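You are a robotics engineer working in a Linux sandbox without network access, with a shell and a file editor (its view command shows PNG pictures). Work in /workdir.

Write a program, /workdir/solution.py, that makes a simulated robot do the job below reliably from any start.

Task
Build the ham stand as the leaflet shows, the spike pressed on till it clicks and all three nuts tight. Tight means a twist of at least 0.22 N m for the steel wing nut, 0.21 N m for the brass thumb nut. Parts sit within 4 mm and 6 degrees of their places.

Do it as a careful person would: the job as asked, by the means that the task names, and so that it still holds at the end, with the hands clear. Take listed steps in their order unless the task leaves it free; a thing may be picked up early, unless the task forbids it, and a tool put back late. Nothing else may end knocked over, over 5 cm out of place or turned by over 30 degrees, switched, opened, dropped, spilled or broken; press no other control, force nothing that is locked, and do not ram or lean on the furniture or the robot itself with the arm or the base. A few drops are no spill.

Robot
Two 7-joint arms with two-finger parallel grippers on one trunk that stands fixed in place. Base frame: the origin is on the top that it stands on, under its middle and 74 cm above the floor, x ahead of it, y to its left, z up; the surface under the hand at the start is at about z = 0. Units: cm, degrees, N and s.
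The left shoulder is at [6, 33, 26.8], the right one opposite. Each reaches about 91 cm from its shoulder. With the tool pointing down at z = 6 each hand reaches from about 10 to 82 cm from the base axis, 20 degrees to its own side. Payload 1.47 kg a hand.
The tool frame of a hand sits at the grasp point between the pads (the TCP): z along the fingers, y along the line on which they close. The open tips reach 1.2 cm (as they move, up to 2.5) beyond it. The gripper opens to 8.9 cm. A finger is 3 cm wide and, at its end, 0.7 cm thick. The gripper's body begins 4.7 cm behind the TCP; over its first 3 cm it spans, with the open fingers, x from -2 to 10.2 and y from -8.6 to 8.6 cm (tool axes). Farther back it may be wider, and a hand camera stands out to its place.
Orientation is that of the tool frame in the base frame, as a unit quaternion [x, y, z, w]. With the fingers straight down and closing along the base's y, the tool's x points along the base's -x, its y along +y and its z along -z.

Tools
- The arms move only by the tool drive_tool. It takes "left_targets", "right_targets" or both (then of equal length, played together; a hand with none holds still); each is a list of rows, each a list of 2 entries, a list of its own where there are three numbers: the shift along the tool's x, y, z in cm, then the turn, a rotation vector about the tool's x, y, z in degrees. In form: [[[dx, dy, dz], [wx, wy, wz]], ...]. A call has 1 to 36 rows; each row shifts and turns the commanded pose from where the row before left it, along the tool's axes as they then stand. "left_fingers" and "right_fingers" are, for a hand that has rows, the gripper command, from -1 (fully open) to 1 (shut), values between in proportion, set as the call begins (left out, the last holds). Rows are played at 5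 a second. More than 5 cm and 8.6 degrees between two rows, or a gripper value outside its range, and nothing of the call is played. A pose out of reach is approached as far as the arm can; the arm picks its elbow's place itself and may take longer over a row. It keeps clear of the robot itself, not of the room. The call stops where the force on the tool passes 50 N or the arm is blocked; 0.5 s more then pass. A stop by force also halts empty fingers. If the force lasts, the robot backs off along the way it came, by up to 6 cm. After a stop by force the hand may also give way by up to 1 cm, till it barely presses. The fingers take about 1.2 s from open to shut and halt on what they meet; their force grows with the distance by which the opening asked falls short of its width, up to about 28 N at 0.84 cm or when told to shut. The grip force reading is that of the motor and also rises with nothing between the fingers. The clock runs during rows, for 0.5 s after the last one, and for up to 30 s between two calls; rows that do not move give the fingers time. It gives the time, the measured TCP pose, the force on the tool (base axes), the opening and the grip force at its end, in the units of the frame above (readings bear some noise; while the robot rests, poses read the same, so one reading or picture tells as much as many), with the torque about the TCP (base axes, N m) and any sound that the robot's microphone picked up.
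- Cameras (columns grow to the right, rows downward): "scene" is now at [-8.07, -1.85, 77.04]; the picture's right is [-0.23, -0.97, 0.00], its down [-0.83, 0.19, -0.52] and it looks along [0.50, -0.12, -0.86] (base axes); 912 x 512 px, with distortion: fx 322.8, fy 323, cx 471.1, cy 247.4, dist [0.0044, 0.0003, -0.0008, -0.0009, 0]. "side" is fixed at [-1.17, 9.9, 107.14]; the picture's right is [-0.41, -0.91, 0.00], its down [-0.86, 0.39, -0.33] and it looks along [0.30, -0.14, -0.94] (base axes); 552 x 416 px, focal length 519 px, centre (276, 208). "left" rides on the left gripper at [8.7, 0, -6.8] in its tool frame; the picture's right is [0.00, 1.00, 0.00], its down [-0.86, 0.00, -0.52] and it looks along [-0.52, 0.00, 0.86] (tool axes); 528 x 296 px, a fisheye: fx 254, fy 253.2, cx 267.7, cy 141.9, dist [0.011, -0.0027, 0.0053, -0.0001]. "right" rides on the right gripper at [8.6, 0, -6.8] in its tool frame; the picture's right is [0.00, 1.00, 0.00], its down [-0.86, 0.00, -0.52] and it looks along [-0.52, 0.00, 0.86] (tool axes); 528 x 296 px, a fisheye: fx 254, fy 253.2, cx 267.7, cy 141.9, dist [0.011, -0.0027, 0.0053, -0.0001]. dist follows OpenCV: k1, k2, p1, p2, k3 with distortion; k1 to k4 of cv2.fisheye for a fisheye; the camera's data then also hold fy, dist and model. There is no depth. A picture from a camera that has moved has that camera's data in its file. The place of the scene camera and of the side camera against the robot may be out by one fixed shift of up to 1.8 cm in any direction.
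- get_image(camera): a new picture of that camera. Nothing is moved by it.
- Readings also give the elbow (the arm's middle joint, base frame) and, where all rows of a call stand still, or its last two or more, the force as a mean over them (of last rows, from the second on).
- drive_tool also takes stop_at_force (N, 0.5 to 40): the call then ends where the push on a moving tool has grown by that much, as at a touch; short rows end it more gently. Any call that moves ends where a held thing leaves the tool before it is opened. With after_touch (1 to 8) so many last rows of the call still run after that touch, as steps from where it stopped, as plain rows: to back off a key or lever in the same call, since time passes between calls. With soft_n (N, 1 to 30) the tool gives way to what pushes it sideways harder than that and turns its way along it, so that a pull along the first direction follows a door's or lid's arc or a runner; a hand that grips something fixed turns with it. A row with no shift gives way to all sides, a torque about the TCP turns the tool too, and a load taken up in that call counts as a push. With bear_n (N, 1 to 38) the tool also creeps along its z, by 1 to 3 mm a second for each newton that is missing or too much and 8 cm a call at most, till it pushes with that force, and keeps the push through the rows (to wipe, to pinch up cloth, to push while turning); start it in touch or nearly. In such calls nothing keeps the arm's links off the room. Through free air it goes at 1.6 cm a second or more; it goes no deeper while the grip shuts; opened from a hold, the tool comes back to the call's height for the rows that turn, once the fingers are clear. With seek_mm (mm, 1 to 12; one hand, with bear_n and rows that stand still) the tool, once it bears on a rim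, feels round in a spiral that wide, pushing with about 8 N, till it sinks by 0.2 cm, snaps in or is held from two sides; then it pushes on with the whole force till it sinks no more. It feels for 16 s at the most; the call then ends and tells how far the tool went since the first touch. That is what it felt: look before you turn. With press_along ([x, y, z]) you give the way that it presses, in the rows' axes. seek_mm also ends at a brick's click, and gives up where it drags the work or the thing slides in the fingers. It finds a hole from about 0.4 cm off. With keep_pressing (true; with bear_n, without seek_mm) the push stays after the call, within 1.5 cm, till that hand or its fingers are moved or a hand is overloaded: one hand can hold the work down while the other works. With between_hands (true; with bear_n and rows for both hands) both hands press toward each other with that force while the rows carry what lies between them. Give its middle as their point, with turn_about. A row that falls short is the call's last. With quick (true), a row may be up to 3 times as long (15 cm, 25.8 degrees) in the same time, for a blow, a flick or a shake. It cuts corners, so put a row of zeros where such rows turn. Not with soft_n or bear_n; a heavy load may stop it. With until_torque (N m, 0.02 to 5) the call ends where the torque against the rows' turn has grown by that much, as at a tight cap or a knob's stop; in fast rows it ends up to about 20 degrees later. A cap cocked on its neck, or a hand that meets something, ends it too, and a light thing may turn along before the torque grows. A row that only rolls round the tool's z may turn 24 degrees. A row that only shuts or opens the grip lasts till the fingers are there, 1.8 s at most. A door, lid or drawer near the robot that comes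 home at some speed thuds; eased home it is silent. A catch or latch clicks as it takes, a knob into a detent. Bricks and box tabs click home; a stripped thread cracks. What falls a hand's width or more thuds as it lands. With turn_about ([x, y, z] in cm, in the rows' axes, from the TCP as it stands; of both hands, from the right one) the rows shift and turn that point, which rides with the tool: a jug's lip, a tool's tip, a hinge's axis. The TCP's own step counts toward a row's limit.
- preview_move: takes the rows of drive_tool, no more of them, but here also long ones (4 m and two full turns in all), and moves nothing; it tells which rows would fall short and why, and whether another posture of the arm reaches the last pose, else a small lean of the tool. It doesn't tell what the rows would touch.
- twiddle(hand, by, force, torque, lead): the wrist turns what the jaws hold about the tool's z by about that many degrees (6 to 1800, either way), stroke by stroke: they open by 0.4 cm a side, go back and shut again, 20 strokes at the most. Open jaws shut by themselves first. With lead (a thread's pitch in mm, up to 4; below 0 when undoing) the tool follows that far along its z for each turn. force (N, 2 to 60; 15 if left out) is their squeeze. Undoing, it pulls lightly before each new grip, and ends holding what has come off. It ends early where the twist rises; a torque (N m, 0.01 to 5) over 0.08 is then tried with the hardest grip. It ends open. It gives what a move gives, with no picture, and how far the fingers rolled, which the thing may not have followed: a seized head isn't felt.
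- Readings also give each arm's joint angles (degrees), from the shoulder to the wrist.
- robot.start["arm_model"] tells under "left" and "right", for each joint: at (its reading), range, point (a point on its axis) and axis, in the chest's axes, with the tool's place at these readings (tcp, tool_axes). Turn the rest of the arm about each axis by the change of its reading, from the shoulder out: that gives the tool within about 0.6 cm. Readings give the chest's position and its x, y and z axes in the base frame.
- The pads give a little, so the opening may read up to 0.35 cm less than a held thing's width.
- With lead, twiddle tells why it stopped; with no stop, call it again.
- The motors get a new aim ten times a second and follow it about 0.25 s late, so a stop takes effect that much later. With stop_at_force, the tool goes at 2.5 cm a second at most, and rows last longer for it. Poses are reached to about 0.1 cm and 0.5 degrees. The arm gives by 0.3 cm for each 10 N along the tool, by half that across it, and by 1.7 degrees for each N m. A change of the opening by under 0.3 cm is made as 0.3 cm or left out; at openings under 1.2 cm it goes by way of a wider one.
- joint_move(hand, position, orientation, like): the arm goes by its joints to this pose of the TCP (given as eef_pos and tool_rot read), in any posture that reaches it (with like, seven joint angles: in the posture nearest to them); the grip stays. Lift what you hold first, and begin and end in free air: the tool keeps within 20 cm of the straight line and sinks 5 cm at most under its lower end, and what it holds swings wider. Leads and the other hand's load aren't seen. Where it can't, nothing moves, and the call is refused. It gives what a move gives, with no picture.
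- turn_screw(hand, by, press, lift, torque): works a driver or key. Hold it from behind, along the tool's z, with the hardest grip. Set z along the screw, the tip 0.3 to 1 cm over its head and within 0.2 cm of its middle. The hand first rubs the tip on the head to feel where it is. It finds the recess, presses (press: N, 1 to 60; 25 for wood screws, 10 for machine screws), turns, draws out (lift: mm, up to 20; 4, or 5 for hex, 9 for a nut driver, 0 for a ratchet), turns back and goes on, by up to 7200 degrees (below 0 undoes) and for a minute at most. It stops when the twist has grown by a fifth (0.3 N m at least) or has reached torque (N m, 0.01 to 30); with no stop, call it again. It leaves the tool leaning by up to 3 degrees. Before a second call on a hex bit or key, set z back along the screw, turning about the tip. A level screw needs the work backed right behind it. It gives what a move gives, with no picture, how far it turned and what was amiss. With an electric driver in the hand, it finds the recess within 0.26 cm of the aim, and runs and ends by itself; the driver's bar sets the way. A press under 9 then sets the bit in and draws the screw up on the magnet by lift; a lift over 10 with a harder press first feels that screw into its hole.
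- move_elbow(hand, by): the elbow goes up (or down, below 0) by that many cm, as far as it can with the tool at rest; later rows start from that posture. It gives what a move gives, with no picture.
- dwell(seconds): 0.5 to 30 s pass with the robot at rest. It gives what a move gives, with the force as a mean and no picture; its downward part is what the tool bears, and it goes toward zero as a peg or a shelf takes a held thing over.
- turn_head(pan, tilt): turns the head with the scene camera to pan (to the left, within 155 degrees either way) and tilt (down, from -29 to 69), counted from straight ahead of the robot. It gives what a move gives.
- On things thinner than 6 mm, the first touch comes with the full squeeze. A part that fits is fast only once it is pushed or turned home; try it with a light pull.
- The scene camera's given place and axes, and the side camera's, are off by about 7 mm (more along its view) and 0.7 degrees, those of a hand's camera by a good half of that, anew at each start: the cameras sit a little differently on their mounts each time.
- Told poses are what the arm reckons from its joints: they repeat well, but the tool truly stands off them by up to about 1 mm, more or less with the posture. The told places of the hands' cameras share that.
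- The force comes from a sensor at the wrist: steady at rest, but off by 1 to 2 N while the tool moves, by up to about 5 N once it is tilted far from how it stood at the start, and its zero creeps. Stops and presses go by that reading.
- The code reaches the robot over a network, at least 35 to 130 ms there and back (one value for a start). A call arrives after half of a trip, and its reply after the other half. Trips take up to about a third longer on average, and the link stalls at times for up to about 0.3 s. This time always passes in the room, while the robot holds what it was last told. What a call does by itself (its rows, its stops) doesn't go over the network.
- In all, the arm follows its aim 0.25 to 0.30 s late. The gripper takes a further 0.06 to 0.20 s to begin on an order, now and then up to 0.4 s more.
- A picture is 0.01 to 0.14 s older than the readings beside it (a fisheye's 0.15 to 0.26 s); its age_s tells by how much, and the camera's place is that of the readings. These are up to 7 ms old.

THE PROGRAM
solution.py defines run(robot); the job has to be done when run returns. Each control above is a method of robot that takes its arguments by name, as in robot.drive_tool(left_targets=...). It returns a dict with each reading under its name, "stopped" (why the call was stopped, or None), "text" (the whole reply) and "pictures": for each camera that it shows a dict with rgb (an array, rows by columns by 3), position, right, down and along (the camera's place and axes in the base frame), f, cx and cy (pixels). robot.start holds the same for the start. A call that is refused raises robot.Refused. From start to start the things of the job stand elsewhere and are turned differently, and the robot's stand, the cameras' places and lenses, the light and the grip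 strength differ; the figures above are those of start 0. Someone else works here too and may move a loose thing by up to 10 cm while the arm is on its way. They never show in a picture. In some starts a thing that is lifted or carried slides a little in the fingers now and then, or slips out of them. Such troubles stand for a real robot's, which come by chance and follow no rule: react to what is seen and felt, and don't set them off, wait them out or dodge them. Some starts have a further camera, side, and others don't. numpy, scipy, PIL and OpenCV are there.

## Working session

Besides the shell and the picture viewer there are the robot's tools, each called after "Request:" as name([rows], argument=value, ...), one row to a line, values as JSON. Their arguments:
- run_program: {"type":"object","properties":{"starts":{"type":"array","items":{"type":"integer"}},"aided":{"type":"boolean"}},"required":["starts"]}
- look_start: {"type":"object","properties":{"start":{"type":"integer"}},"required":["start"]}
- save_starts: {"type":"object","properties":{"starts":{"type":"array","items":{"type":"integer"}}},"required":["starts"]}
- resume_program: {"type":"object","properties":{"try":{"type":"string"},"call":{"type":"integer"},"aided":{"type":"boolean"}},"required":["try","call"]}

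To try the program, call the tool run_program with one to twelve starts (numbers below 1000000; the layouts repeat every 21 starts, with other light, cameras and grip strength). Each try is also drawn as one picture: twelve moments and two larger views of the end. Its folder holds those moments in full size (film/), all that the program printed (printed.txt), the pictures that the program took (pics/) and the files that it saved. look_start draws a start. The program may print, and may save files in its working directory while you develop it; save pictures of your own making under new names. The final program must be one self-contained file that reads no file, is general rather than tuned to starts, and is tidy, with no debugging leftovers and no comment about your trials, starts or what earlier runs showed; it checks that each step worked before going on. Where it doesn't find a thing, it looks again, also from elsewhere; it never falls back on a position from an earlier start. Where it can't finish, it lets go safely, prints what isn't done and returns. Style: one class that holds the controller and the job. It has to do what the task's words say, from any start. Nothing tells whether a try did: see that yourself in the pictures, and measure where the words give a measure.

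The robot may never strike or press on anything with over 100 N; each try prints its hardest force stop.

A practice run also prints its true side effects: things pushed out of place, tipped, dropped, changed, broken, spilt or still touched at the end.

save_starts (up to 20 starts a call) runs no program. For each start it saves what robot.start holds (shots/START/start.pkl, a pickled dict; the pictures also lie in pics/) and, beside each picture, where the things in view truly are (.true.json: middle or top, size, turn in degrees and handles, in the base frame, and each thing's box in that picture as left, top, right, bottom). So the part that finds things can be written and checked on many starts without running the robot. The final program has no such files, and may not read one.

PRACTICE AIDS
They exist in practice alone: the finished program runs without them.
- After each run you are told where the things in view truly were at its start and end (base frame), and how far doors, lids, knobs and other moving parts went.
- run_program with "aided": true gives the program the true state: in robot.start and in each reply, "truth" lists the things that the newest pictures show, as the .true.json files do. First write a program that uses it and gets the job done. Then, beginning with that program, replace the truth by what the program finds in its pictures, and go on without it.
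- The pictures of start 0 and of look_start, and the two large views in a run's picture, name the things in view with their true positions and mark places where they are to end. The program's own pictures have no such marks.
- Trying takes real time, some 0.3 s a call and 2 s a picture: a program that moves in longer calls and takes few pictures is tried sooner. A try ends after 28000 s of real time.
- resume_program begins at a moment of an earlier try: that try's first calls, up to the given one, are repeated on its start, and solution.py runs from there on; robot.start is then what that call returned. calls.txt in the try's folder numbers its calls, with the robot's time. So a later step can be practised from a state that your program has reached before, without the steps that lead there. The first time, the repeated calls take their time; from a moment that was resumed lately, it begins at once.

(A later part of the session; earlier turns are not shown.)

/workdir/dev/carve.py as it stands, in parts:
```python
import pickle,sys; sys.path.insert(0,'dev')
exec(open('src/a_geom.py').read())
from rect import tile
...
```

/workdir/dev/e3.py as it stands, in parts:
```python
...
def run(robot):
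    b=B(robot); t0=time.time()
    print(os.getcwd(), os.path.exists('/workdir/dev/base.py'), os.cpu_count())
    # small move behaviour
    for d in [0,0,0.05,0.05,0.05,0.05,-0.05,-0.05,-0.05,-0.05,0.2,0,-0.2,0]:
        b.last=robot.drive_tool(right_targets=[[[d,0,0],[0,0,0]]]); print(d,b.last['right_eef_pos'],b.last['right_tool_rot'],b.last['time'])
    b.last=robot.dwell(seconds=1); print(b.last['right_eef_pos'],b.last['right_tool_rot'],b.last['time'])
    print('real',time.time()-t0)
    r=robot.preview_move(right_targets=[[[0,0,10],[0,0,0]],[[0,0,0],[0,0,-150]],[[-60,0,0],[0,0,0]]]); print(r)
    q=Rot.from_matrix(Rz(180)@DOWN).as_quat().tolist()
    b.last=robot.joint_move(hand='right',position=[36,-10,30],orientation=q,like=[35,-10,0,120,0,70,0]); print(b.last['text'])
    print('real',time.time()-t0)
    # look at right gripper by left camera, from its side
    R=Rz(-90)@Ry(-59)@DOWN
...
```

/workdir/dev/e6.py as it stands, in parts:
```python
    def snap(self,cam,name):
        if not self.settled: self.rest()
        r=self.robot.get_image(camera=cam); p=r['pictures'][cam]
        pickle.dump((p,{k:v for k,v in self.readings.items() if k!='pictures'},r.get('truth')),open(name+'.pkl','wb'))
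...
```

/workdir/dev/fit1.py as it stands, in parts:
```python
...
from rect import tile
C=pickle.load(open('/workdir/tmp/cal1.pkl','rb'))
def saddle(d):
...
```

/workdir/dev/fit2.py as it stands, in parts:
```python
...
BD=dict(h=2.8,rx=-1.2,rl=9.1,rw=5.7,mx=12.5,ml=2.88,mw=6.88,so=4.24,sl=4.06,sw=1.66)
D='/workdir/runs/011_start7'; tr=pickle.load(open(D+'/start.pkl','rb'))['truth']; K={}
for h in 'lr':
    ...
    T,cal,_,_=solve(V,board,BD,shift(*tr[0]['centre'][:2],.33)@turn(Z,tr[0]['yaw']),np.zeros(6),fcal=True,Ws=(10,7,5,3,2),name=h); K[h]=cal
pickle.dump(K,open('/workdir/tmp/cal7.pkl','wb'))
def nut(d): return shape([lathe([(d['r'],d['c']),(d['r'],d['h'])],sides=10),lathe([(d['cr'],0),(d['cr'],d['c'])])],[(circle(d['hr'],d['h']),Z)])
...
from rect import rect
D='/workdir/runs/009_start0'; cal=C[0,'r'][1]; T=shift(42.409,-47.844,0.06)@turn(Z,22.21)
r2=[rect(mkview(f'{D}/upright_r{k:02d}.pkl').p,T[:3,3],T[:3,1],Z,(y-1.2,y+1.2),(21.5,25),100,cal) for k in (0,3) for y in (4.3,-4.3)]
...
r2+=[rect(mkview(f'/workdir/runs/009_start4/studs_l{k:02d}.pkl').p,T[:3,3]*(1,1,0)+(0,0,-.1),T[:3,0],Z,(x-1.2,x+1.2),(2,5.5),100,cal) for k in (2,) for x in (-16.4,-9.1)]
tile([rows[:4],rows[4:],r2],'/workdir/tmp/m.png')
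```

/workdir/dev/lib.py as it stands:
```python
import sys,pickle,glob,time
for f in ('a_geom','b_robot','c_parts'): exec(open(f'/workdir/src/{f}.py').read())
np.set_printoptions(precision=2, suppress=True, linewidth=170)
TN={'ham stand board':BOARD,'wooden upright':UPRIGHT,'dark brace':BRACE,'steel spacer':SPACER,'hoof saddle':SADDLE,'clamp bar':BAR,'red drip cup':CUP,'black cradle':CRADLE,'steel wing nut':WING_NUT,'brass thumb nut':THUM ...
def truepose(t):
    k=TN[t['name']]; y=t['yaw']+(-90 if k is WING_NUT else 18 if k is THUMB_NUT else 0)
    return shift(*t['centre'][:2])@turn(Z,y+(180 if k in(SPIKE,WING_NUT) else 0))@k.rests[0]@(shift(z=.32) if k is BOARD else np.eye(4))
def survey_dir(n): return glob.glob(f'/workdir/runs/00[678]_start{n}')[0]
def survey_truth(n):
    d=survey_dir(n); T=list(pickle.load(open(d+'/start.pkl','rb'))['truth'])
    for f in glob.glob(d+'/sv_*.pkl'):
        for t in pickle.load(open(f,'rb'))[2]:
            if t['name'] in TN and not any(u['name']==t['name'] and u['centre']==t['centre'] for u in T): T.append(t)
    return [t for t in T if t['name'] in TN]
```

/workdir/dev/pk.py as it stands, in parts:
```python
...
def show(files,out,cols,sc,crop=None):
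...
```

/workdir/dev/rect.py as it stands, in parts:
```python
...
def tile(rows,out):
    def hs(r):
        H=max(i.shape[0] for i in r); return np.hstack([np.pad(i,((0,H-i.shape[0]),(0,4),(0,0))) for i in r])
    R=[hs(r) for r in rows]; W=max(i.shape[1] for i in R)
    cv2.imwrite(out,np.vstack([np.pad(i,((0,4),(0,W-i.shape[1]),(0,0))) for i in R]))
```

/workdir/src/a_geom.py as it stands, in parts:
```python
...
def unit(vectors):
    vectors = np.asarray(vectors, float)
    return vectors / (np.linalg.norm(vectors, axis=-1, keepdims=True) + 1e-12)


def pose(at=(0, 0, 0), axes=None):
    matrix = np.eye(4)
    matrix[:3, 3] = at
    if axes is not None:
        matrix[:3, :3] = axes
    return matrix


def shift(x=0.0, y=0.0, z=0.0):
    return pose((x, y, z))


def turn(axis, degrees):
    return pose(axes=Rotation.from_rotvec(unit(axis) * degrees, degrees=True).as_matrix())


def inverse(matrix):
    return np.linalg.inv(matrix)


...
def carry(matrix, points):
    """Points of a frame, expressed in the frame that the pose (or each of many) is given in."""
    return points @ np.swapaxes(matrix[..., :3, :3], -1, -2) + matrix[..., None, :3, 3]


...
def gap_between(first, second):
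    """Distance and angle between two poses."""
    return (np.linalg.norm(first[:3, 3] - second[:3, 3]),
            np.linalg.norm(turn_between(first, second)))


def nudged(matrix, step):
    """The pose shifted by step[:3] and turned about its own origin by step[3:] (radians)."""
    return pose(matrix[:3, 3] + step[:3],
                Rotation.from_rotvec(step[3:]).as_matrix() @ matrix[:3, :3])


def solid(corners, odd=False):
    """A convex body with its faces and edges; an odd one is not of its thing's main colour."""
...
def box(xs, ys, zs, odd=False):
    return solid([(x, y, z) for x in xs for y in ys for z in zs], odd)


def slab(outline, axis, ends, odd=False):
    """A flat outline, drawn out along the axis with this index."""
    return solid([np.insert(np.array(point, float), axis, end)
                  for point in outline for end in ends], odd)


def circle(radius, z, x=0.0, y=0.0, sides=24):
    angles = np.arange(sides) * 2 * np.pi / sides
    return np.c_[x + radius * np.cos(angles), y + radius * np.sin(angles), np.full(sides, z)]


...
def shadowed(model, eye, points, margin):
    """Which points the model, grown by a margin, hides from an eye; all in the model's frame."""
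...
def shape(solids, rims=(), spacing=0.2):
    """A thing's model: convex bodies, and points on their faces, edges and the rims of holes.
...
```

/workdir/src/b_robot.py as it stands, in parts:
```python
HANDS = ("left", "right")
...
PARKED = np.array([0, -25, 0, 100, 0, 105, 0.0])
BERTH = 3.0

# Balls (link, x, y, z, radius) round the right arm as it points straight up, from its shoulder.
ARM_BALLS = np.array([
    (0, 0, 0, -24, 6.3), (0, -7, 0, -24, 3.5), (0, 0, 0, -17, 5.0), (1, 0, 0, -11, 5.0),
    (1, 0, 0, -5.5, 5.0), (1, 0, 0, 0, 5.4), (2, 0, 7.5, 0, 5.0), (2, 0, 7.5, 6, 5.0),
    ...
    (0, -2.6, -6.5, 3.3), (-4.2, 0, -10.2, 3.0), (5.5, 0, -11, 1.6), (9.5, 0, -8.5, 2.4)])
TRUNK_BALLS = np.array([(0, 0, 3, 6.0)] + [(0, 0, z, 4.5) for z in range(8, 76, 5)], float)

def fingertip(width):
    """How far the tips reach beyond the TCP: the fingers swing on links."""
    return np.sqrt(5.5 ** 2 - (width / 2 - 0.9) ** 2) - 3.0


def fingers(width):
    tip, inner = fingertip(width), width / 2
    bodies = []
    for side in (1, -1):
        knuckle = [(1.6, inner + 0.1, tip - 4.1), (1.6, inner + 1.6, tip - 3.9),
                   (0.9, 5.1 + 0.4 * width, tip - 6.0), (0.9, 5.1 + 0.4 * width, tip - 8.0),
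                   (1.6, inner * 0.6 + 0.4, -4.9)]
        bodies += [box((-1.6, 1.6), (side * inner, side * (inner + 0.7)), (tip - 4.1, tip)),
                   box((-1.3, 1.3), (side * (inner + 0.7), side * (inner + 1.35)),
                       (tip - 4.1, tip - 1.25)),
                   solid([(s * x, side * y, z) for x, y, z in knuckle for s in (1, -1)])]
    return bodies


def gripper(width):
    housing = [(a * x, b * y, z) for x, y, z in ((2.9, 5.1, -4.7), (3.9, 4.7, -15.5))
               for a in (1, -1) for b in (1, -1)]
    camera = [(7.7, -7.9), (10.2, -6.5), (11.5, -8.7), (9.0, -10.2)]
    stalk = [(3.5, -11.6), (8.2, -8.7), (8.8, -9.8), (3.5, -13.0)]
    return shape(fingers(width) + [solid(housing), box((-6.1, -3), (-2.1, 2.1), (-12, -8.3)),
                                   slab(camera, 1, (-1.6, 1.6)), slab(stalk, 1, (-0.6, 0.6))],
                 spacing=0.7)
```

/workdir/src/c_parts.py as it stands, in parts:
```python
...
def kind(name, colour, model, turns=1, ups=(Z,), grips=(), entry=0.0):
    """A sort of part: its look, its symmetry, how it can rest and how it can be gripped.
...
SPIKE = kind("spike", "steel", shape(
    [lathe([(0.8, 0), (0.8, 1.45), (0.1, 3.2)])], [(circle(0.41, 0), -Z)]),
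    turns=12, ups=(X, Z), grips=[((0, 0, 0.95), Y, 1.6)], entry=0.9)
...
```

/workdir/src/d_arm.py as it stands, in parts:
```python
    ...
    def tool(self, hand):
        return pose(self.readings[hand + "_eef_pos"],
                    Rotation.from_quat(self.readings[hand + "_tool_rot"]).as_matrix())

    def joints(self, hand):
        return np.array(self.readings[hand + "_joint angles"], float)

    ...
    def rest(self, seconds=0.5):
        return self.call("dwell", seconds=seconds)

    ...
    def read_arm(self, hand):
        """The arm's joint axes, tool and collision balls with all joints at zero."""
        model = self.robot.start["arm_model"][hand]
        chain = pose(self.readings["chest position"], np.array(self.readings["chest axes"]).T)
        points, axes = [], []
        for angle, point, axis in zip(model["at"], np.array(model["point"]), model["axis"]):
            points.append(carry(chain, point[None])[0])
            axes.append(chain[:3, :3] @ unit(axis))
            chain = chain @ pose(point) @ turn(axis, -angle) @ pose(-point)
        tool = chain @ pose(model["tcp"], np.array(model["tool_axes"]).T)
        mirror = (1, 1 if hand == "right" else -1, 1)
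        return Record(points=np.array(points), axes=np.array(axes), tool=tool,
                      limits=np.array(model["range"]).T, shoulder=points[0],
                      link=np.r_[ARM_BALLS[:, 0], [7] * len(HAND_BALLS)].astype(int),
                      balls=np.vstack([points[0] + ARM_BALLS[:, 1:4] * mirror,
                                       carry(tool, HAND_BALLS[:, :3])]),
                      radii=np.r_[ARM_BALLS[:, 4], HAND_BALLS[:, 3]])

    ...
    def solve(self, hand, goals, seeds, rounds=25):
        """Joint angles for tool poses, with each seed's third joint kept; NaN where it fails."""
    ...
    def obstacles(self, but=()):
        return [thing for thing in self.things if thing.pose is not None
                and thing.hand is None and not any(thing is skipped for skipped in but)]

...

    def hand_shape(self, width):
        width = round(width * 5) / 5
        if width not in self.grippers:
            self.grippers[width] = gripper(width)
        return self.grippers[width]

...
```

```bash
cd /workdir && cat > src/c2_pictures.py <<'EOF'


# Each material's ranges of warmth, greenness and lightness: logarithms against the blue table.
MATERIALS = {
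    "table": ((-0.25, 0.16), (-0.07, 0.07), (-0.8, 0.4)),
    "wood": ((0.7, 1.4), (-0.055, 0.07), (-0.8, 1.0)),
    "brown": ((0.56, 1.4), (-0.2, -0.05), (-1.8, -0.15)),
    "red": ((0.7, 3.0), (-1.5, -0.22), (-2.0, 0.5)),
    "brass": ((0.7, 3.0), (0.075, 1.0), (-1.2, 1.0)),
    "black": ((0.27, 0.56), (-0.12, 0.03), (-2.0, -0.22)),
    "steel": ((0.17, 0.62), (-0.1, 0.04), (0.13, 2.0)),
    "pale": ((0.3, 1.5), (-0.3, 0.2), (-1.0, 2.0))}


def material_maps(rgb):
    """For each material, how surely each pixel shows it, from 0 to 1."""
    logs = np.log(cv2.GaussianBlur(rgb.astype(np.float32), (0, 0), 0.7) + 6)
    blueness = np.where(logs[..., 1] > np.log(45), logs[..., 2] - logs[..., 0], -1)
    table = np.median(logs[blueness >= np.percentile(blueness, 98) - 0.15], axis=0)
    red, green, blue = np.moveaxis(logs - table, 2, 0)
    features = (red - blue, green - (red + blue) / 2, (red + green + blue) / 3)
    return {name: np.prod([np.clip(0.5 + np.minimum(value - low, high - value) / blur, 0, 1)
                           for value, (low, high), blur in zip(features, ranges, (0.14, 0.04, 0.2))],
                          axis=0) for name, ranges in MATERIALS.items()}


def pixels(lens, points):
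    """Where points of a fisheye camera's own frame lie in its picture."""
    off_axis = np.hypot(points[..., 0], points[..., 1]) + 1e-9
    angle = np.arctan2(off_axis, points[..., 2])
    scale = angle * np.polyval([*lens["dist"][::-1], 1], angle ** 2) / off_axis
    return points[..., :2] * scale[..., None] * (lens["f"], lens["fy"]) + (lens["cx"], lens["cy"])


def sight_lines(lens, places):
    """The directions, in a fisheye camera's own frame, that pixels look along."""
    flat = (places - (lens["cx"], lens["cy"])) / (lens["f"], lens["fy"])
    angle = radius = np.linalg.norm(flat, axis=-1, keepdims=True)
    for _ in range(4):
        angle = radius / np.polyval([*lens["dist"][::-1], 1], angle ** 2)
    return np.concatenate([unit(flat) * np.sin(angle), np.cos(angle)], axis=-1)


def sample(image, places, smooth=cv2.INTER_LINEAR):
    """The image at a table of pixel places; zero beyond its border."""
    return cv2.remap(image, places.astype(np.float32), None, smooth)


def nearest_edges(image, places, across, window):
    """How far across its line each place lies from the picture's edge there, and how clear it is."""
    steps = np.arange(-window - 1.5, window + 1.6, 0.5)
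    lines = places[:, None] + steps[:, None] * across[:, None]
    along = across[:, None, ::-1] * (0.8, -0.8)
    profile = sum(sample(image, lines + k * along, cv2.INTER_CUBIC) for k in (-1, 0, 1)) / 3
    slope = np.linalg.norm(profile[:, 3:] - profile[:, :-3], axis=2) / 1.5
    steps = (steps[4:-1] + steps[1:-4]) / 2
    before, here, after = slope[:, :-2], slope[:, 1:-1], slope[:, 2:]
    merit = here * ((here >= before) & (here > after)) * np.exp(-(steps / window) ** 2 / 0.72)
    best = np.arange(len(places)), merit.argmax(axis=1)
    fraction = 0.25 * (before - after) / np.minimum(before - 2 * here + after, -1e-6)
    return (steps[best[1]] + np.clip(fraction[best], -0.5, 0.5),
            np.clip((here[best] - 3) / 12, 0, 1) * (merit[best] > 0))
EOF
cat > src/e_vision.py <<'EOF'

    # -------------------------------------------------------------------- seeing

    def look(self, hand):
        """Takes a picture with this hand's camera, and notes where the robot then stands."""
        if not self.settled:
            self.rest()
        lens = self.robot.get_image(camera=hand)["pictures"][hand]
        axes = Rotation.from_matrix(np.c_[lens["right"], lens["down"], lens["along"]]).as_matrix()
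        screens, balls = [], [TRUNK_BALLS]
        for side in HANDS:
            arm, load = self.arms[side], self.load(side)
            grip = self.hand_shape(self.width(side), fingers if side == hand else gripper)
            screens += [(None, grip, self.tool(side))]
            screens += [(load, load.shape, self.tool(side) @ load.grip)] if load else []
            shown = arm.link < (6 if side == hand else 8)
            balls.append(np.c_[self.balls(side, self.joints(side))[0], arm.radii + 1][shown])
        return Record(hand=hand, tool=self.tool(hand), told=pose(lens["position"], axes), lens=lens,
                      image=lens["rgb"].astype(np.float32), maps=material_maps(lens["rgb"]),
                      screens=screens, balls=np.vstack(balls), shades=[])

    def eye(self, view):
        return view.told @ self.mounts[view.hand]

    def project(self, view, points):
        eye = self.eye(view)
        return pixels(view.lens, (points - eye[:3, 3]) @ eye[:3, :3])

    def behind_robot(self, view, points, but=None, margin=0.15):
        eye = self.eye(view)[:3, 3]
        rays, centres = points - eye, view.balls[:, :3] - eye
        lengths, along = (rays ** 2).sum(axis=1, keepdims=True), rays @ centres.T
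        nearest = np.clip(along / lengths, 0, 1)
        hidden = (nearest ** 2 * lengths - 2 * nearest * along + (centres ** 2).sum(axis=1)
                  < view.balls[:, 3] ** 2).any(axis=1)
        for owner, model, at in view.screens:
            if owner is None or owner is not but:
                hidden |= self.behind(view, model, at, points, margin)
        return hidden

    def behind(self, view, model, at, points, margin):
        local = carry(inverse(at), np.vstack([self.eye(view)[:3, 3], points]))
        return shadowed(model, local[0], local[1:], margin)

    def in_sight(self, view, points, but=None):
        """Which points the picture shows, given the robot and all things but this one."""
        places = self.project(view, points) - (view.lens["cx"], view.lens["cy"])
        seen = (np.abs(places) < np.array(view.image.shape[1::-1]) / 2 - 14).all(axis=1)
        seen &= np.linalg.norm(places, axis=1) < 1.05 * view.lens["f"]
        seen &= ~self.behind_robot(view, points, but)
        for thing in self.obstacles([but]):
            seen &= ~self.behind(view, thing.shape, thing.pose, points, 0.06)
        return seen

    def open_edges(self, view, thing, at):
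        """The points on a thing's edges that a picture would show, were the thing there."""
        model = thing.shape
        eye = carry(inverse(at), self.eye(view)[None, :3, 3])[0]
        facing = (model.normals * unit(eye - model.points)[:, None]).sum(axis=2)
        chosen = np.flatnonzero((facing.max(axis=1) > 0.02)
                                & (model.sharp | (facing.min(axis=1) < 0.02)))
        chosen = chosen[~shadowed(model, eye, model.points[chosen], -0.02)]
        return chosen[self.in_sight(view, carry(at, model.points[chosen]), thing)]

    def edge_misses(self, view, thing, at, chosen, window):
        """Per edge point: its place, pixels missed, their change per cm moved, and clearness."""
        points = carry(at, thing.shape.points[chosen])
        places = self.project(view, points)
        slopes = (self.project(view, points[:, None] + 0.01 * np.eye(3)) - places[:, None]) / 0.01
        along = unit(np.einsum("ni,nij->nj", thing.shape.tangents[chosen] @ at[:3, :3].T, slopes))
        across = along[:, ::-1] * (-1, 1)
        misses, clearness = nearest_edges(view.image, places, across, window)
        return points, misses, np.einsum("nij,nj->ni", slopes, across), clearness

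    def fit(self, thing, at, views, spread, windows=(4, 3, 2, 2, 1.5), axes=np.eye(3), mount=False):
        """Moves a thing's model until its edges lie on those in the pictures.

        Spread is how far, along and about the axes, it may well be off. With mount, the camera's
        seat on the hand is fitted too. Gives the pose and the share of the edges that were found.
        """
        hand, count = views[0].hand, len(views)
        spread = np.r_[spread[:3], np.radians(spread[3:]), np.array(MOUNT_SPREAD) if mount
                       else [1e-6] * 6, [VIEW_SPREAD] * 3 * count]
        total, found = np.zeros(len(spread)), 0.0
        for window in windows:
            pivot = carry(at, thing.shape.middle[None])[0]
            rows, misses, clearness = [], [], []
            for k, view in enumerate(views):
                chosen = self.open_edges(view, thing, at)
                if not len(chosen):
                    continue
                jitter, eye = slice(12 + 3 * k, 15 + 3 * k), self.eye(view)
                points, missed, slopes, clear = self.edge_misses(
                    view, thing, pose(total[jitter]) @ at, chosen, window)
                row = np.zeros((len(chosen), len(spread)))
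                row[:, :12] = np.c_[slopes @ axes, np.cross(points - pivot, slopes) @ axes,
                                    -slopes @ eye[:3, :3],
                                    -np.cross(points - eye[:3, 3], slopes) @ eye[:3, :3]]
                row[:, jitter] = slopes
                rows.append(row), misses.append(missed), clearness.append(clear)
            if not rows:
                return at, 0.0
            rows, misses, clearness = map(np.concatenate, (rows, misses, clearness))
            step = np.zeros(len(spread))
            for k in range(8):
                left = misses - rows @ step
                weights = clearness / (1 + (left / (window * max(0.2, 0.8 - 0.2 * k))) ** 2) / 0.4
                step = np.linalg.solve((rows.T * weights) @ rows + np.diag(spread ** -2),
                                       (rows.T * weights) @ misses - total / spread ** 2)
            total += step
            at = nudged(pose(pivot), np.r_[axes @ step[:3], axes @ step[3:6]]) @ pose(-pivot) @ at
            self.mounts[hand] = self.mounts[hand] @ nudged(np.eye(4), step[6:12] * mount)
            found = np.mean(np.minimum(2 * clearness, 1) * (np.abs(misses - rows @ step) < 0.8))
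        return at, found

    def outline(self, view, kind, at):
        """Points that have to show a part's colour, and points just beside it that must not."""
        model = kind.shape
        eye = carry(inverse(at), self.eye(view)[None, :3, 3])[0]
        rays = unit(model.skin - eye)
        slant = (rays * model.facing).sum(axis=1)
        shown = (slant < -0.15) & ~shadowed(model, eye, model.skin, -0.03)
        if kind.colour == "steel":  # it is bright only where it mirrors what is above the table
            shown &= (rays - 2 * slant[:, None] * model.facing) @ at[2, :3] > 0.15
        margin = max(0.3, 2.5 * np.linalg.norm(eye - model.middle) / view.lens["f"])
        some = slice(None, None, len(model.points) // 150 + 1)
        aside = margin * unit(np.cross(model.points[some] - eye, model.tangents[some]))
        beside = np.vstack([model.points[some] + aside, model.points[some] - aside])
        beside = beside[~shadowed(model, eye, 3 * beside - 2 * eye, 0.6 * margin)]
        return carry(at, model.skin[shown]), carry(at, beside)

    def likeness(self, thing, at, view):
        """How well a picture shows the thing at this pose, and what share of it could be seen."""
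        inside, beside = self.outline(view, thing.kind, at)
        seen = self.in_sight(view, inside, thing)
        if not seen.any():
            return 0.0, 0.0
        on, off = (sample(view.maps[thing.kind.colour], self.project(view, points)[None])[0]
                   for points in (inside, beside))
        return on[seen].mean() - (off * self.in_sight(view, beside, thing)).mean(), seen.mean()

    def ground(self, view):
        """Points at table height behind every third pixel."""
        height, width = view.image.shape[:2]
        eye = self.eye(view)
        rays = sight_lines(view.lens, np.dstack(np.meshgrid(np.arange(1, width, 3),
                                                            np.arange(1, height, 3))))
        rays = rays @ eye[:3, :3].T
        return eye[:3, 3] + rays * eye[2, 3] / np.maximum(-rays[..., 2:], 0.1)

    def unexplained(self, view, but=None):
        """A mask of the pixels that show neither the robot nor a thing that is already known."""
        ground = self.ground(view)
        points = ground.reshape(-1, 3)
        if not view.shades:
            view.shades.append((None, self.behind_robot(view, points, margin=0.4)))
        covered = view.shades[0][1].copy()
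        for thing in self.obstacles([but]):
            shade = next((shade for at, shade in view.shades if at is thing.pose), None)
            if shade is None:
                shade = self.behind(view, thing.shape, thing.pose, points, 0.3)
                view.shades.append((thing.pose, shade))
            covered |= shade
        return cv2.resize(1 - covered.reshape(ground.shape[:2]).astype(np.float32),
                          view.image.shape[1::-1])

    def likely_spots(self, kind, rest, layers, area):
        """The places in an area (corner, corner) where the pictures agree on a part's colour."""
        step = np.clip(kind.shape.radius / 5, 0.4, 2)
        skin = carry(rest, kind.shape.skin)[kind.shape.facing @ rest[2, :3] > -0.3]
        height = skin[:, 2].max() if kind.colour == "steel" else skin[:, 2].mean()
        grid = np.dstack(np.broadcast_arrays(
            *np.meshgrid(*[np.arange(low, high, step) for low, high in zip(*area)]), height))
        sums = sum(sample(layer, self.project(view, grid)) for view, layer in layers)
        heat = cv2.GaussianBlur(sums[..., 0] / (sums[..., 1] + 0.7) * (self.inland(grid) > 0),
                                (0, 0), kind.shape.radius / step / 3)
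        peaks = (heat == cv2.dilate(heat, np.ones((9, 9)))) & (heat > 0.04)
        return grid[peaks][np.argsort(-heat[peaks])[:8]] * (1, 1, 0)

    def best_pose(self, kind, rest, layers, spot):
        """Tries a part's outline at places and turns round a spot; gives a score and the pose."""
        middle = spot + Z * carry(rest, kind.shape.middle[None])[0, 2]
        around = middle + circle(kind.shape.radius / 2, 0, sides=8)
        layers = sorted(layers, key=lambda pair: -sample(
            pair[1], self.project(pair[0], around)[None])[..., 1].mean()
            / np.linalg.norm(self.eye(pair[0])[:3, 3] - middle))[:4]
        full = 360 / len(kind.symmetries) if rest[2, 2] ** 2 > 0.99 else 360
        yaws, swing, reach = np.arange(0, full, 15.0), 15.0, max(kind.shape.radius / 2, 1.2)
        for _ in range(4):
            offsets = np.array([(x, y, 0) for x in range(-3, 4) for y in range(-3, 4)]) * reach / 3
            scores = np.zeros((len(yaws), len(offsets), 2))
            for row, yaw in zip(scores, yaws):
                for view, layer in layers:
                    inside, beside = self.outline(view, kind, pose(spot) @ turn(Z, yaw) @ rest)
                    if len(inside):
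                        on, off = (sample(layer, self.project(view, points + offsets[:, None]))
                                   .mean(axis=1) for points in (inside, beside))
                        row += on - off * (1, 0)
            scores = scores[..., 0] / (scores[..., 1] + 0.25)
            row, column = np.unravel_index(scores.argmax(), scores.shape)
            spot, yaw, swing, reach = spot + offsets[column], yaws[row], swing / 2, reach / 2.5
            yaws = yaw + swing * np.array([-1, 0, 1])
        return scores.max(), pose(spot) @ turn(Z, yaw) @ rest

    def sightings(self, thing, views, rests, area=None):
        """Scores and poses of what the pictures show that could be this thing, resting."""
        layers = [(view, np.dstack([view.maps[thing.kind.colour] * mask, mask]))
                  for view in views for mask in [self.unexplained(view, thing)]]
        return [self.best_pose(thing.kind, rest, layers, spot) for rest in rests
                for spot in self.likely_spots(thing.kind, rest, layers, area or TABLE_AREA)]

    def find_table(self, views):
        """The table's top as the smallest rectangle round the blue that the pictures show."""
        points = []
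        for view in views:
            ground = self.ground(view)
            blue = cv2.erode(view.maps["table"], np.ones((7, 7)))[1::3, 1::3] > 0.7
            near = np.linalg.norm(ground - self.eye(view)[:3, 3], axis=2) < 85
            points.append(ground[blue & near & (self.unexplained(view)[1::3, 1::3] > 0.9)])
        middle, size, angle = cv2.minAreaRect(np.vstack(points)[:, :2].astype(np.float32))
        self.table = Record(pose=shift(*middle) @ turn(Z, angle), half=np.array(size) / 2)

    def inland(self, points):
        """How far points lie from the table's edge."""
        local = carry(inverse(self.table.pose), points)[..., :2]
        return (self.table.half - np.abs(local)).min(axis=-1).astype(np.float32)
EOF
python3 - <<'EOF'
s=open('/workdir/src/b_robot.py').read()
s=s.replace("BERTH = 3.0\n","""BERTH = 3.0
MOUNT_SPREAD = (0.6, 0.6, 0.6, 0.012, 0.012, 0.012)
VIEW_SPREAD = 0.025
TABLE_AREA = ((-15, -105), (100, 105))
""")
s=s.replace("def fingers(width):","def finger_bodies(width):").replace("shape(fingers(width) + [solid(housing), box((-6.1, -3), (-2.1, 2.1), (-12, -8.3)),\n                                   slab(camera, 1, (-1.6, 1.6)), slab(stalk, 1, (-0.6, 0.6))],\n                 spacing=0.7)",
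"shape(finger_bodies(width) + [box((-6.1, -3), (-2.1, 2.1), (-12, -8.3)),\n                 slab(camera, 1, (-1.6, 1.6)), slab(stalk, 1, (-0.6, 0.6))], spacing=0.7)")
s=s.replace('''    tip, inner = fingertip(width), width / 2
    bodies = []
''','''    tip, inner = fingertip(width), width / 2
    bodies = [solid([(a * x, b * y, z) for x, y, z in ((2.9, 5.1, -4.7), (3.9, 4.7, -15.5))
                     for a in (1, -1) for b in (1, -1)])]
''')
s=s.replace('''def gripper(width):
    housing = [(a * x, b * y, z) for x, y, z in ((2.9, 5.1, -4.7), (3.9, 4.7, -15.5))
               for a in (1, -1) for b in (1, -1)]
''','''def fingers(width):
    return shape(finger_bodies(width), spacing=0.7)


def gripper(width):
''')
s=s.replace("TRUNK_BALLS = np.array([(0, 0, 3, 6.0)] + [(0, 0, z, 4.5) for z in range(8, 76, 5)], float)",
"TRUNK_BALLS = np.array([(0, 0, 2, 5.6), (1.5, 0, 6.5, 5.2), (-5, 0, 9, 5.0)]\n                       + [(-2 - z / 10, 0, z, 3.6) for z in range(11, 80, 4)])")
open('/workdir/src/b_robot.py','w').write(s)
s=open('/workdir/src/d_arm.py').read()
s=s.replace('''    def hand_shape(self, width):
        width = round(width * 5) / 5
        if width not in self.grippers:
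            self.grippers[width] = gripper(width)
        return self.grippers[width]''','''    def hand_shape(self, width, build=gripper):
        key = round(width * 10), build
        if key not in self.grippers:
            self.grippers[key] = build(key[0] / 10)
        return self.grippers[key]''')
open('/workdir/src/d_arm.py','w').write(s)
EOF
cat > dev/off.py <<'EOF'
# offline harness: the class on recorded pictures
import sys,pickle,glob,time,os
def source(extra=()):
    return ''.join(open('/workdir/'+f).read() for f in ['src/a_geom.py','src/b_robot.py','src/c_parts.py','src/c2_pictures.py','dev/head_tmp.py','src/d_arm.py','src/e_vision.py',*extra])
exec(source())
exec(open('/workdir/dev/lib.py').read().split('\n',2)[2])
class Fake:
    def get_image(s,camera): return {'pictures':{camera:s.p}}
def offline(d):
    r=Fake(); r.start=pickle.load(open(d+'/start.pkl','rb')); return HamStand(r)
def replay(j,f):
    p,rd,_=pickle.load(open(f,'rb')); j.robot.p=p; j.readings.update(rd); j.settled=True
    return j.look('left' if np.linalg.norm(np.array(rd['left_eef_pos'])-p['position'])<np.linalg.norm(np.array(rd['right_eef_pos'])-p['position']) else 'right')
def new(kind,at=None): return Record(kind=kind,shape=kind.shape,pose=at,hand=None,grip=None)
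def err(kind,A,B):
    m=kind.shape.middle[None]; a=min(gap_between(A,B@s)[1] for s in kind.symmetries)
    if kind is SPIKE: a=np.degrees(np.arccos(np.clip(A[:3,2]@B[:3,2],-1,1)))
    return np.linalg.norm(carry(A,m)-carry(B,m)),a
EOF
cat > dev/head_tmp.py <<'EOF'
class Setback(Exception):
    pass
class HamStand:
    def __init__(self, robot):
        self.robot=robot; self.readings=dict(robot.start); self.settled=True; self.things=[]; self.grippers={}; self.parking=False
        self.arms={h:self.read_arm(h) for h in HANDS}; self.mounts={h:np.eye(4) for h in HANDS}
EOF
cat > dev/t1.py <<'EOF'
from off import *
from rect import tile
j=offline('/workdir/runs/009_start0'); C=pickle.load(open('/workdir/tmp/cal1.pkl','rb'))
for h in HANDS: j.mounts[h]=nudged(np.eye(4),C[0,h[0]][1])
ims=[]
def draw(j,f):
    v=replay(j,f); m=j.unexplained(v); im=v.lens['rgb'][:,:,::-1].copy()
    im=((im/255.)**.6*255).astype(np.uint8); im=cv2.resize(im,None,fx=1.2,fy=1.2); m=cv2.resize(m,im.shape[1::-1])
    im[cv2.Canny((m>.5).astype(np.uint8)*255,50,100)>0]=(0,0,255)
    e=v.screens[0 if v.hand=='left' else 1]; q=j.project(v,carry(e[2],e[1].points))*1.2
    for a in q: cv2.circle(im,(int(a[0]),int(a[1])),1,(0,255,0),-1)
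    return im[::-1,::-1]
ims=[draw(j,'/workdir/runs/009_start0/'+f+'.pkl') for f in ('trunk_l00','trunk_l02','trunk_r00','trunk_r04','board_l00','board_r03')]
j=offline('/workdir/runs/011_start7'); K=pickle.load(open('/workdir/tmp/cal7.pkl','rb'))
for h in HANDS: j.mounts[h]=nudged(np.eye(4),K[h[0]])
ims+=[draw(j,f'/workdir/runs/011_start7/fing_{f}.pkl') for f in ('l2','l5','r3')]
tile([ims[:3],ims[3:6],ims[6:]],'/workdir/tmp/m.png')
EOF
cd dev && time python3 t1.py
```

```text
real	0m1.137s
user	0m1.741s
sys	0m0.093s
```

View /workdir/tmp/m.png

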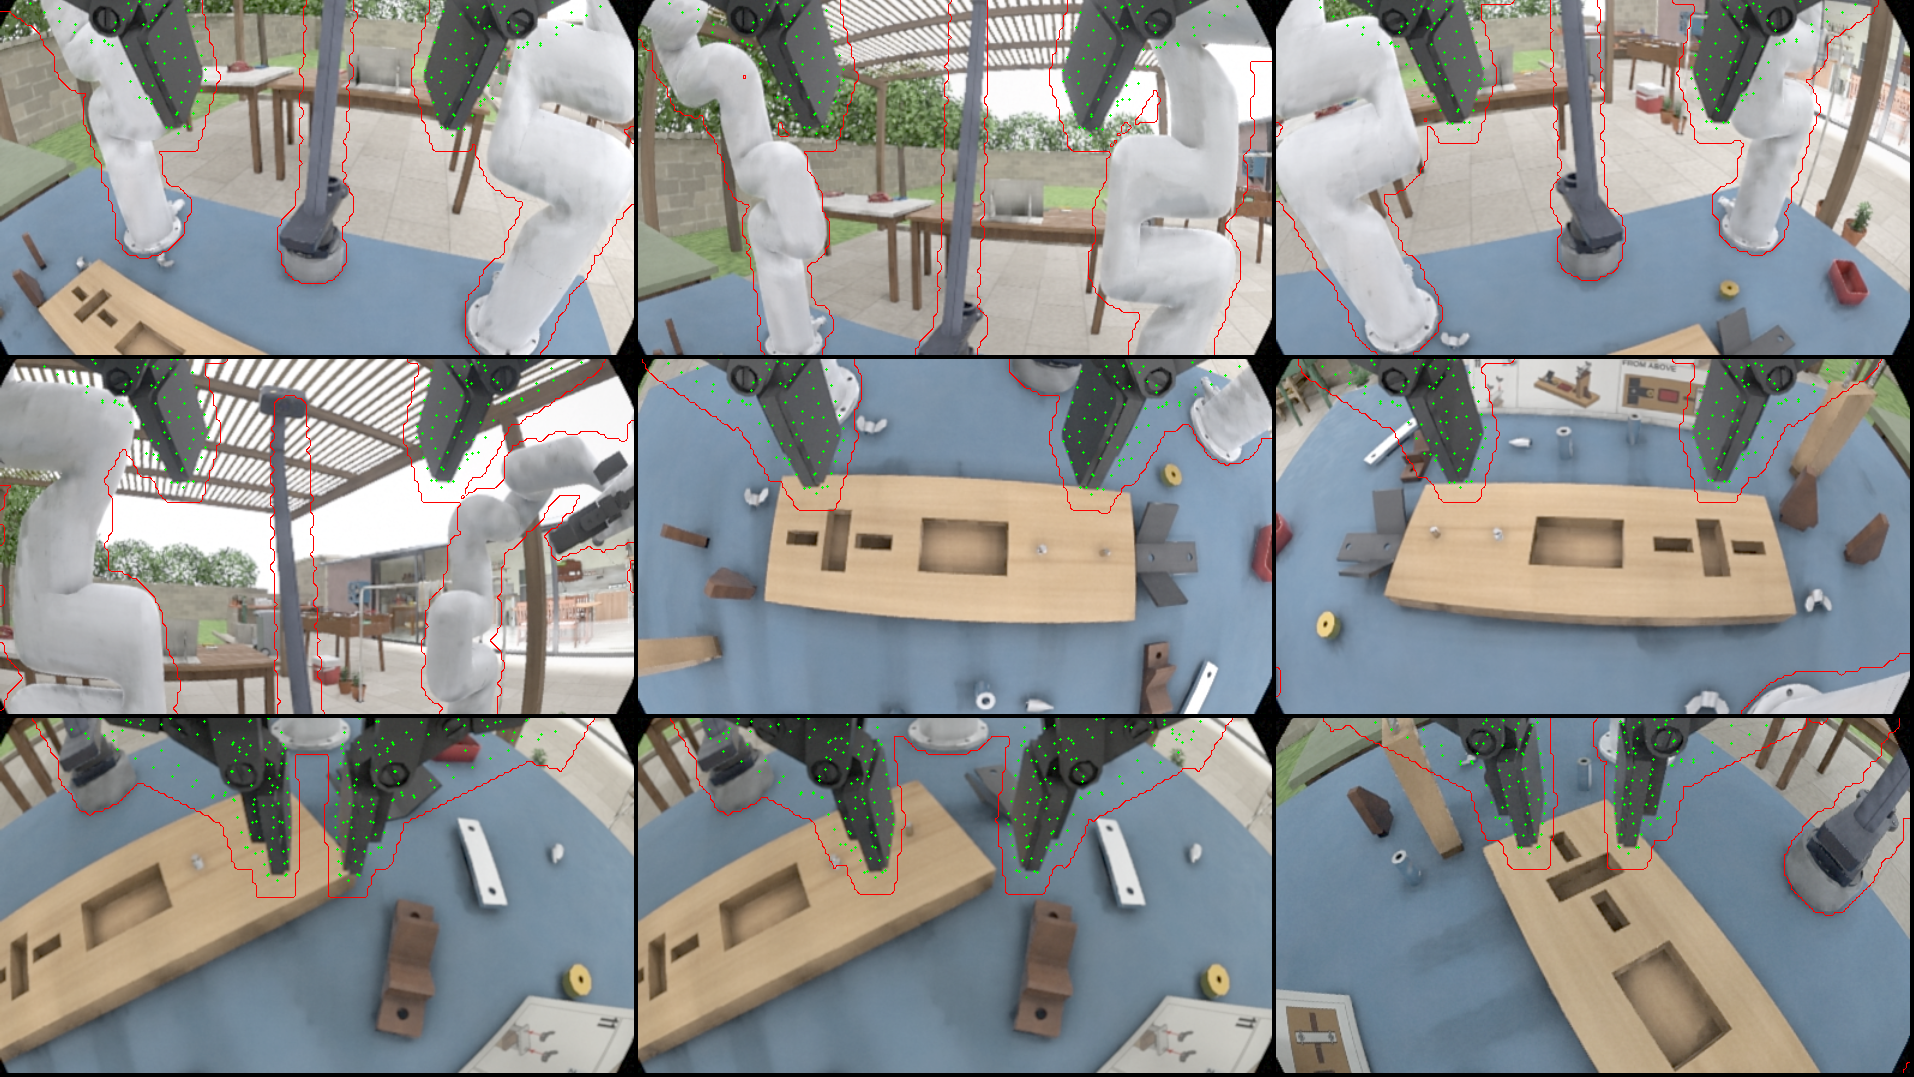

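```bash
cd /workdir && sed -i 's/box((-1.6, 1.6), (side \* inner/box((-1.55, 1.55), (side * inner/' src/b_robot.py && cat > dev/t2.py <<'EOF'
from off import *
cv2.setNumThreads(1)
REST=(2,2,.05,.2,.2,20)
def run(n):
    d=survey_dir(n); j=offline(d); tr=survey_truth(n); t0=time.time()
    V=[replay(j,f) for f in sorted(glob.glob(d+'/sv_*.pkl'))]
    j.find_table(V); out=[]
    for group in ([BOARD],[LEAFLET],[UPRIGHT],[CUP],[THUMB_NUT],[CRADLE],[SADDLE,BRACE,BRACE],[BAR],[WING_NUT,WING_NUT,SPIKE,SPACER,SPACER]):
        S=[(s,k,T) for k in {id(k):k for k in group}.values() for s,T in j.sightings(new(k),V,k.rests[:1])]
        S.sort(key=lambda x:-x[0]); todo=list(group); taken=[]
        for s,k,T in S:
            m=carry(T,k.shape.middle[None])[0]
            if not any(k is u for u in todo) or any(np.linalg.norm(m-o)<2.2 for o in taken): continue
            todo.pop([u is k for u in todo].index(True)); taken.append(m); th=new(k,T); j.things.append(th)
            if k is BOARD:
                for h in HANDS:
                    th.pose,f=j.fit(th,th.pose,[v for v in V if v.hand==h],(.7,.7,.01,.05,.05,2),(8,6,4,3,2,2),mount=True)
                for v in V: v.shades=[]
            e=min(err(k,th.pose,truepose(t)) for t in tr if TN[t['name']] is k)
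            rival=max([s2 for s2,k2,T2 in S if k2 is k and min(err(k,T2,truepose(t))[0] for t in tr if TN[t['name']] is k)>2.5],default=0)
            out.append(f"{k.name[:5]} {s:.2f}/{rival:.2f}"+(f" !!{e[0]:.1f},{e[1]:.0f}" if e[0]>.8 or (e[1]>14 and k not in(SPACER,THUMB_NUT)) else ''))
        out+=['MISSING '+k.name for k in todo]
    print(n,f'{time.time()-t0:.0f}s',j.table.half.round(),' '.join(out),flush=True)
for n in sys.argv[1:]: run(int(n))
EOF
cd dev && export OMP_NUM_THREADS=1 OPENBLAS_NUM_THREADS=1; (python3 t2.py 0 1 2 3 4 5 6 7 8 9 10 > ../tmp/a.txt 2>&1 & python3 t2.py 11 12 13 14 15 16 17 18 19 20 > ../tmp/b.txt 2>&1; wait); cat ../tmp/a.txt ../tmp/b.txt
```

```text
0 7s [69. 43.] board 0.81/0.25 leafl 0.76/0.74 uprig 0.91/0.05 drip  0.82/0.00 brass 0.76/0.00 cradl 0.78/0.11 saddl 0.83/0.38 brace 0.67/0.46 brace 0.58/0.46 !!1.4,178 clamp 0.91/0.42 spike 0.76/0.75 wing  0.70/0.63 wing  0.63/0.63 !!78.3,9 space 0.60/0.60 !!58.7,12 space 0.57/0.60 !!65.2,6
1 7s [69. 43.] board 0.86/0.00 !!0.3,180 leafl 0.72/0.72 !!78.5,4 uprig 0.90/0.20 drip  0.85/0.07 brass 0.74/0.07 cradl 0.68/0.08 brace 0.79/0.44 saddl 0.77/0.37 brace 0.74/0.44 clamp 0.90/0.41 spike 0.49/0.49 !!17.7,0 wing  0.42/0.47 !!50.6,123 space 0.36/0.36 !!58.8,3 wing  0.35/0.47 !!57.3,52 space 0.32/0.36 !!62.2,12
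2 8s [43. 70.] board 0.90/0.24 leafl 0.75/0.75 !!97.3,176 uprig 0.90/0.29 drip  0.86/0.07 brass 0.69/0.08 cradl 0.78/0.08 saddl 0.79/0.30 brace 0.71/0.43 brace 0.64/0.43 clamp 0.90/0.41 spike 0.57/0.57 !!44.5,162 wing  0.39/0.46 !!54.2,140 space 0.35/0.35 !!42.0,8 space 0.34/0.35 !!42.2,5 wing  0.31/0.46 !!35.9,164
3 7s [70. 44.] board 0.71/0.24 !!0.3,180 leafl 0.74/0.72 uprig 0.88/0.14 drip  0.84/0.00 brass 0.64/0.00 cradl 0.60/0.09 saddl 0.75/0.33 brace 0.75/0.45 brace 0.71/0.45 clamp 0.92/0.52 spike 0.65/0.65 !!55.2,110 wing  0.64/0.64 !!92.4,45 wing  0.62/0.64 !!86.9,43 space 0.62/0.62 !!59.8,12 space 0.54/0.62 !!65.5,7
4 7s [43. 70.] board 0.77/0.00 !!0.3,180 leafl 0.74/0.74 !!88.9,170 uprig 0.88/0.23 drip  0.83/0.07 brass 0.70/0.14 cradl 0.60/0.11 saddl 0.81/0.28 brace 0.74/0.42 brace 0.61/0.42 clamp 0.86/0.32 spike 0.53/0.53 !!60.1,29 wing  0.37/0.37 !!30.4,175 space 0.35/0.35 !!18.3,14 space 0.30/0.35 !!15.9,8 wing  0.29/0.37 !!33.0,45
5 7s [43. 69.] board 0.82/0.07 !!0.4,180 leafl 0.79/0.73 uprig 0.88/0.00 drip  0.84/0.00 brass 0.70/0.00 cradl 0.74/0.12 saddl 0.83/0.33 brace 0.71/0.45 brace 0.63/0.45 !!0.9,5 clamp 0.87/0.48 space 0.55/0.55 !!42.7,11 space 0.45/0.55 !!60.1,11 spike 0.44/0.44 !!90.9,128 wing  0.40/0.40 !!66.4,66 wing  0.37/0.40 !!39.9,44
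6 7s [69. 43.] board 0.84/0.00 leafl 0.77/0.77 !!91.4,2 uprig 0.87/0.25 drip  0.79/0.07 brass 0.79/0.09 cradl 0.74/0.10 saddl 0.79/0.27 brace 0.67/0.44 brace 0.64/0.44 !!0.5,177 clamp 0.90/0.41 spike 0.57/0.57 !!7.6,4 wing  0.44/0.44 !!55.5,38 wing  0.34/0.44 !!57.6,71 space 0.33/0.33 !!38.6,14 space 0.30/0.33 !!57.1,6
7 8s [70. 43.] board 0.71/0.18 !!0.3,180 leafl 0.74/0.74 !!87.2,3 uprig 0.87/0.38 drip  0.86/0.07 brass 0.63/0.11 cradl 0.70/0.09 saddl 0.82/0.34 brace 0.75/0.46 brace 0.59/0.46 clamp 0.88/0.35 spike 0.52/0.52 !!23.7,33 space 0.40/0.40 !!33.9,9 wing  0.40/0.40 !!29.0,98 wing  0.35/0.40 !!22.4,46 space 0.34/0.40 !!48.6,2
8 7s [69. 43.] board 0.60/0.60 leafl 0.71/0.62 !!1.3,1 uprig 0.67/0.46 !!0.9,3 drip  0.73/0.00 !!1.1,8 brass 0.47/0.00 !!1.4,17 cradl 0.68/0.07 !!0.8,1 saddl 0.56/0.32 !!1.2,1 brace 0.47/0.28 !!1.0,7 brace 0.41/0.28 !!0.8,152 clamp 0.62/0.59 !!1.1,2 space 0.67/0.67 !!35.6,5 space 0.63/0.67 !!82.4,15 wing  0.52/0.52 !!64.6,143 spike 0.50/0.50 !!56.8,14 wing  0.47/0.52 !!23.6,124
9 8s [43. 69.] board 0.89/0.16 !!0.3,180 leafl 0.74/0.74 !!82.5,166 uprig 0.84/0.24 drip  0.85/0.06 brass 0.63/0.10 cradl 0.75/0.08 saddl 0.81/0.28 brace 0.75/0.43 brace 0.64/0.43 clamp 0.91/0.38 spike 0.56/0.56 !!12.6,169 space 0.46/0.46 !!33.6,3 wing  0.45/0.45 !!38.1,41 space 0.41/0.46 !!22.4,8 wing  0.37/0.45 !!44.8,140
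10 7s [43. 69.] board 0.89/0.23 leafl 0.71/0.71 !!84.5,7 uprig 0.86/0.23 drip  0.80/0.06 brass 0.76/0.07 cradl 0.69/0.09 brace 0.83/0.48 saddl 0.76/0.35 brace 0.71/0.48 clamp 0.91/0.35 spike 0.54/0.54 !!26.8,54 wing  0.33/0.42 !!33.5,98 space 0.32/0.32 !!36.8,12 wing  0.31/0.42 !!34.6,112 space 0.30/0.32 !!43.2,8
11 7s [43. 69.] board 0.73/0.00 leafl 0.74/0.74 !!83.9,177 uprig 0.88/0.19 drip  0.79/0.05 brass 0.70/0.09 cradl 0.67/0.10 saddl 0.80/0.31 brace 0.70/0.44 brace 0.67/0.44 clamp 0.83/0.36 spike 0.52/0.52 !!40.4,136 space 0.43/0.43 !!36.4,5 wing  0.39/0.43 !!48.8,50 wing  0.36/0.43 !!51.6,111 space 0.32/0.43 !!36.9,5
12 8s [43. 70.] board 0.69/0.69 !!4.4,3 leafl 0.72/0.72 !!85.5,178 uprig 0.80/0.43 !!1.2,2 drip  0.56/0.07 !!2.4,3 brass 0.30/0.19 !!1.1,9 cradl 0.45/0.37 !!1.2,6 brace 0.66/0.51 !!1.0,1 brace 0.59/0.51 saddl 0.37/0.29 !!1.6,1 clamp 0.32/0.32 !!68.4,30 spike 0.52/0.52 !!49.6,118 wing  0.44/0.44 !!24.5,29 space 0.35/0.35 !!55.9,0 wing  0.33/0.44 !!17.7,67 space 0.27/0.35 !!44.4,2
13 8s [44. 70.] board 0.67/0.22 !!2.1,180 leafl 0.73/0.73 !!98.8,169 uprig 0.86/0.26 drip  0.84/0.06 brass 0.71/0.09 cradl 0.77/0.11 saddl 0.78/0.38 brace 0.72/0.34 brace 0.66/0.34 !!0.5,178 clamp 0.56/0.46 spike 0.44/0.44 !!58.5,16 wing  0.38/0.38 !!60.9,19 space 0.34/0.34 !!26.2,15 wing  0.33/0.38 !!64.7,99 space 0.31/0.34 !!30.7,10
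14 8s [44. 70.] board 0.82/0.00 leafl 0.73/0.73 !!81.7,171 uprig 0.87/0.27 drip  0.85/0.09 brass 0.82/0.07 cradl 0.76/0.10 saddl 0.81/0.30 brace 0.74/0.46 brace 0.67/0.46 clamp 0.91/0.42 spike 0.61/0.61 !!20.3,128 space 0.38/0.38 !!59.2,13 space 0.38/0.38 !!58.0,14 wing  0.35/0.50 !!61.0,141 wing  0.33/0.50 !!50.6,104
15 7s [44. 69.] board 0.70/0.00 leafl 0.71/0.71 !!88.6,177 uprig 0.88/0.28 drip  0.85/0.06 brass 0.78/0.08 cradl 0.79/0.09 brace 0.72/0.33 saddl 0.71/0.37 brace 0.67/0.33 clamp 0.88/0.36 spike 0.54/0.54 !!24.0,63 space 0.51/0.51 !!24.5,11 space 0.35/0.51 !!22.3,14 wing  0.35/0.46 !!27.5,32 wing  0.33/0.46 !!22.8,23
16 7s [70. 44.] board 0.84/0.00 !!0.8,180 leafl 0.74/0.74 !!79.7,167 uprig 0.84/0.33 drip  0.79/0.04 brass 0.69/0.09 cradl 0.75/0.13 saddl 0.70/0.38 brace 0.69/0.61 brace 0.61/0.61 !!61.2,178 clamp 0.74/0.39 spike 0.53/0.53 !!47.4,156 wing  0.40/0.52 !!43.5,159 space 0.36/0.36 !!24.7,8 space 0.36/0.36 !!47.9,5 wing  0.31/0.52 !!40.0,161
17 7s [69. 43.] board 0.85/0.26 !!0.4,179 leafl 0.75/0.64 uprig 0.85/0.26 drip  0.84/0.00 brass 0.69/0.00 cradl 0.71/0.08 saddl 0.76/0.31 brace 0.72/0.36 brace 0.68/0.36 clamp 0.93/0.48 wing  0.83/0.53 spike 0.82/0.78 space 0.64/0.64 !!24.7,4 space 0.60/0.64 !!54.5,9 wing  0.53/0.53 !!71.2,142
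18 8s [43. 70.] board 0.90/0.15 !!0.3,180 leafl 0.76/0.76 !!82.2,4 uprig 0.89/0.24 drip  0.81/0.07 brass 0.65/0.08 cradl 0.76/0.10 saddl 0.81/0.31 brace 0.73/0.49 brace 0.69/0.49 clamp 0.91/0.46 spike 0.57/0.57 !!34.4,126 wing  0.37/0.43 !!28.4,150 wing  0.36/0.43 !!28.6,85 space 0.33/0.33 !!29.2,8 space 0.30/0.33 !!30.4,10
19 7s [43. 69.] board 0.83/0.00 leafl 0.77/0.77 !!84.6,7 uprig 0.85/0.20 drip  0.84/0.07 brass 0.66/0.09 cradl 0.66/0.11 saddl 0.77/0.32 brace 0.73/0.44 brace 0.69/0.44 clamp 0.92/0.40 spike 0.53/0.53 !!17.3,78 wing  0.41/0.42 !!39.3,150 space 0.38/0.38 !!18.1,4 space 0.34/0.38 !!14.8,6 wing  0.33/0.42 !!33.0,131
20 7s [43. 70.] board 0.87/0.00 leafl 0.71/0.71 !!83.1,173 uprig 0.88/0.35 drip  0.79/0.06 brass 0.76/0.10 cradl 0.49/0.11 saddl 0.76/0.33 brace 0.72/0.44 brace 0.58/0.44 clamp 0.89/0.39 spike 0.60/0.60 !!8.3,5 wing  0.52/0.52 !!46.2,125 space 0.44/0.44 !!24.0,8 wing  0.37/0.52 !!6.0,61 space 0.35/0.44 !!20.8,6
```

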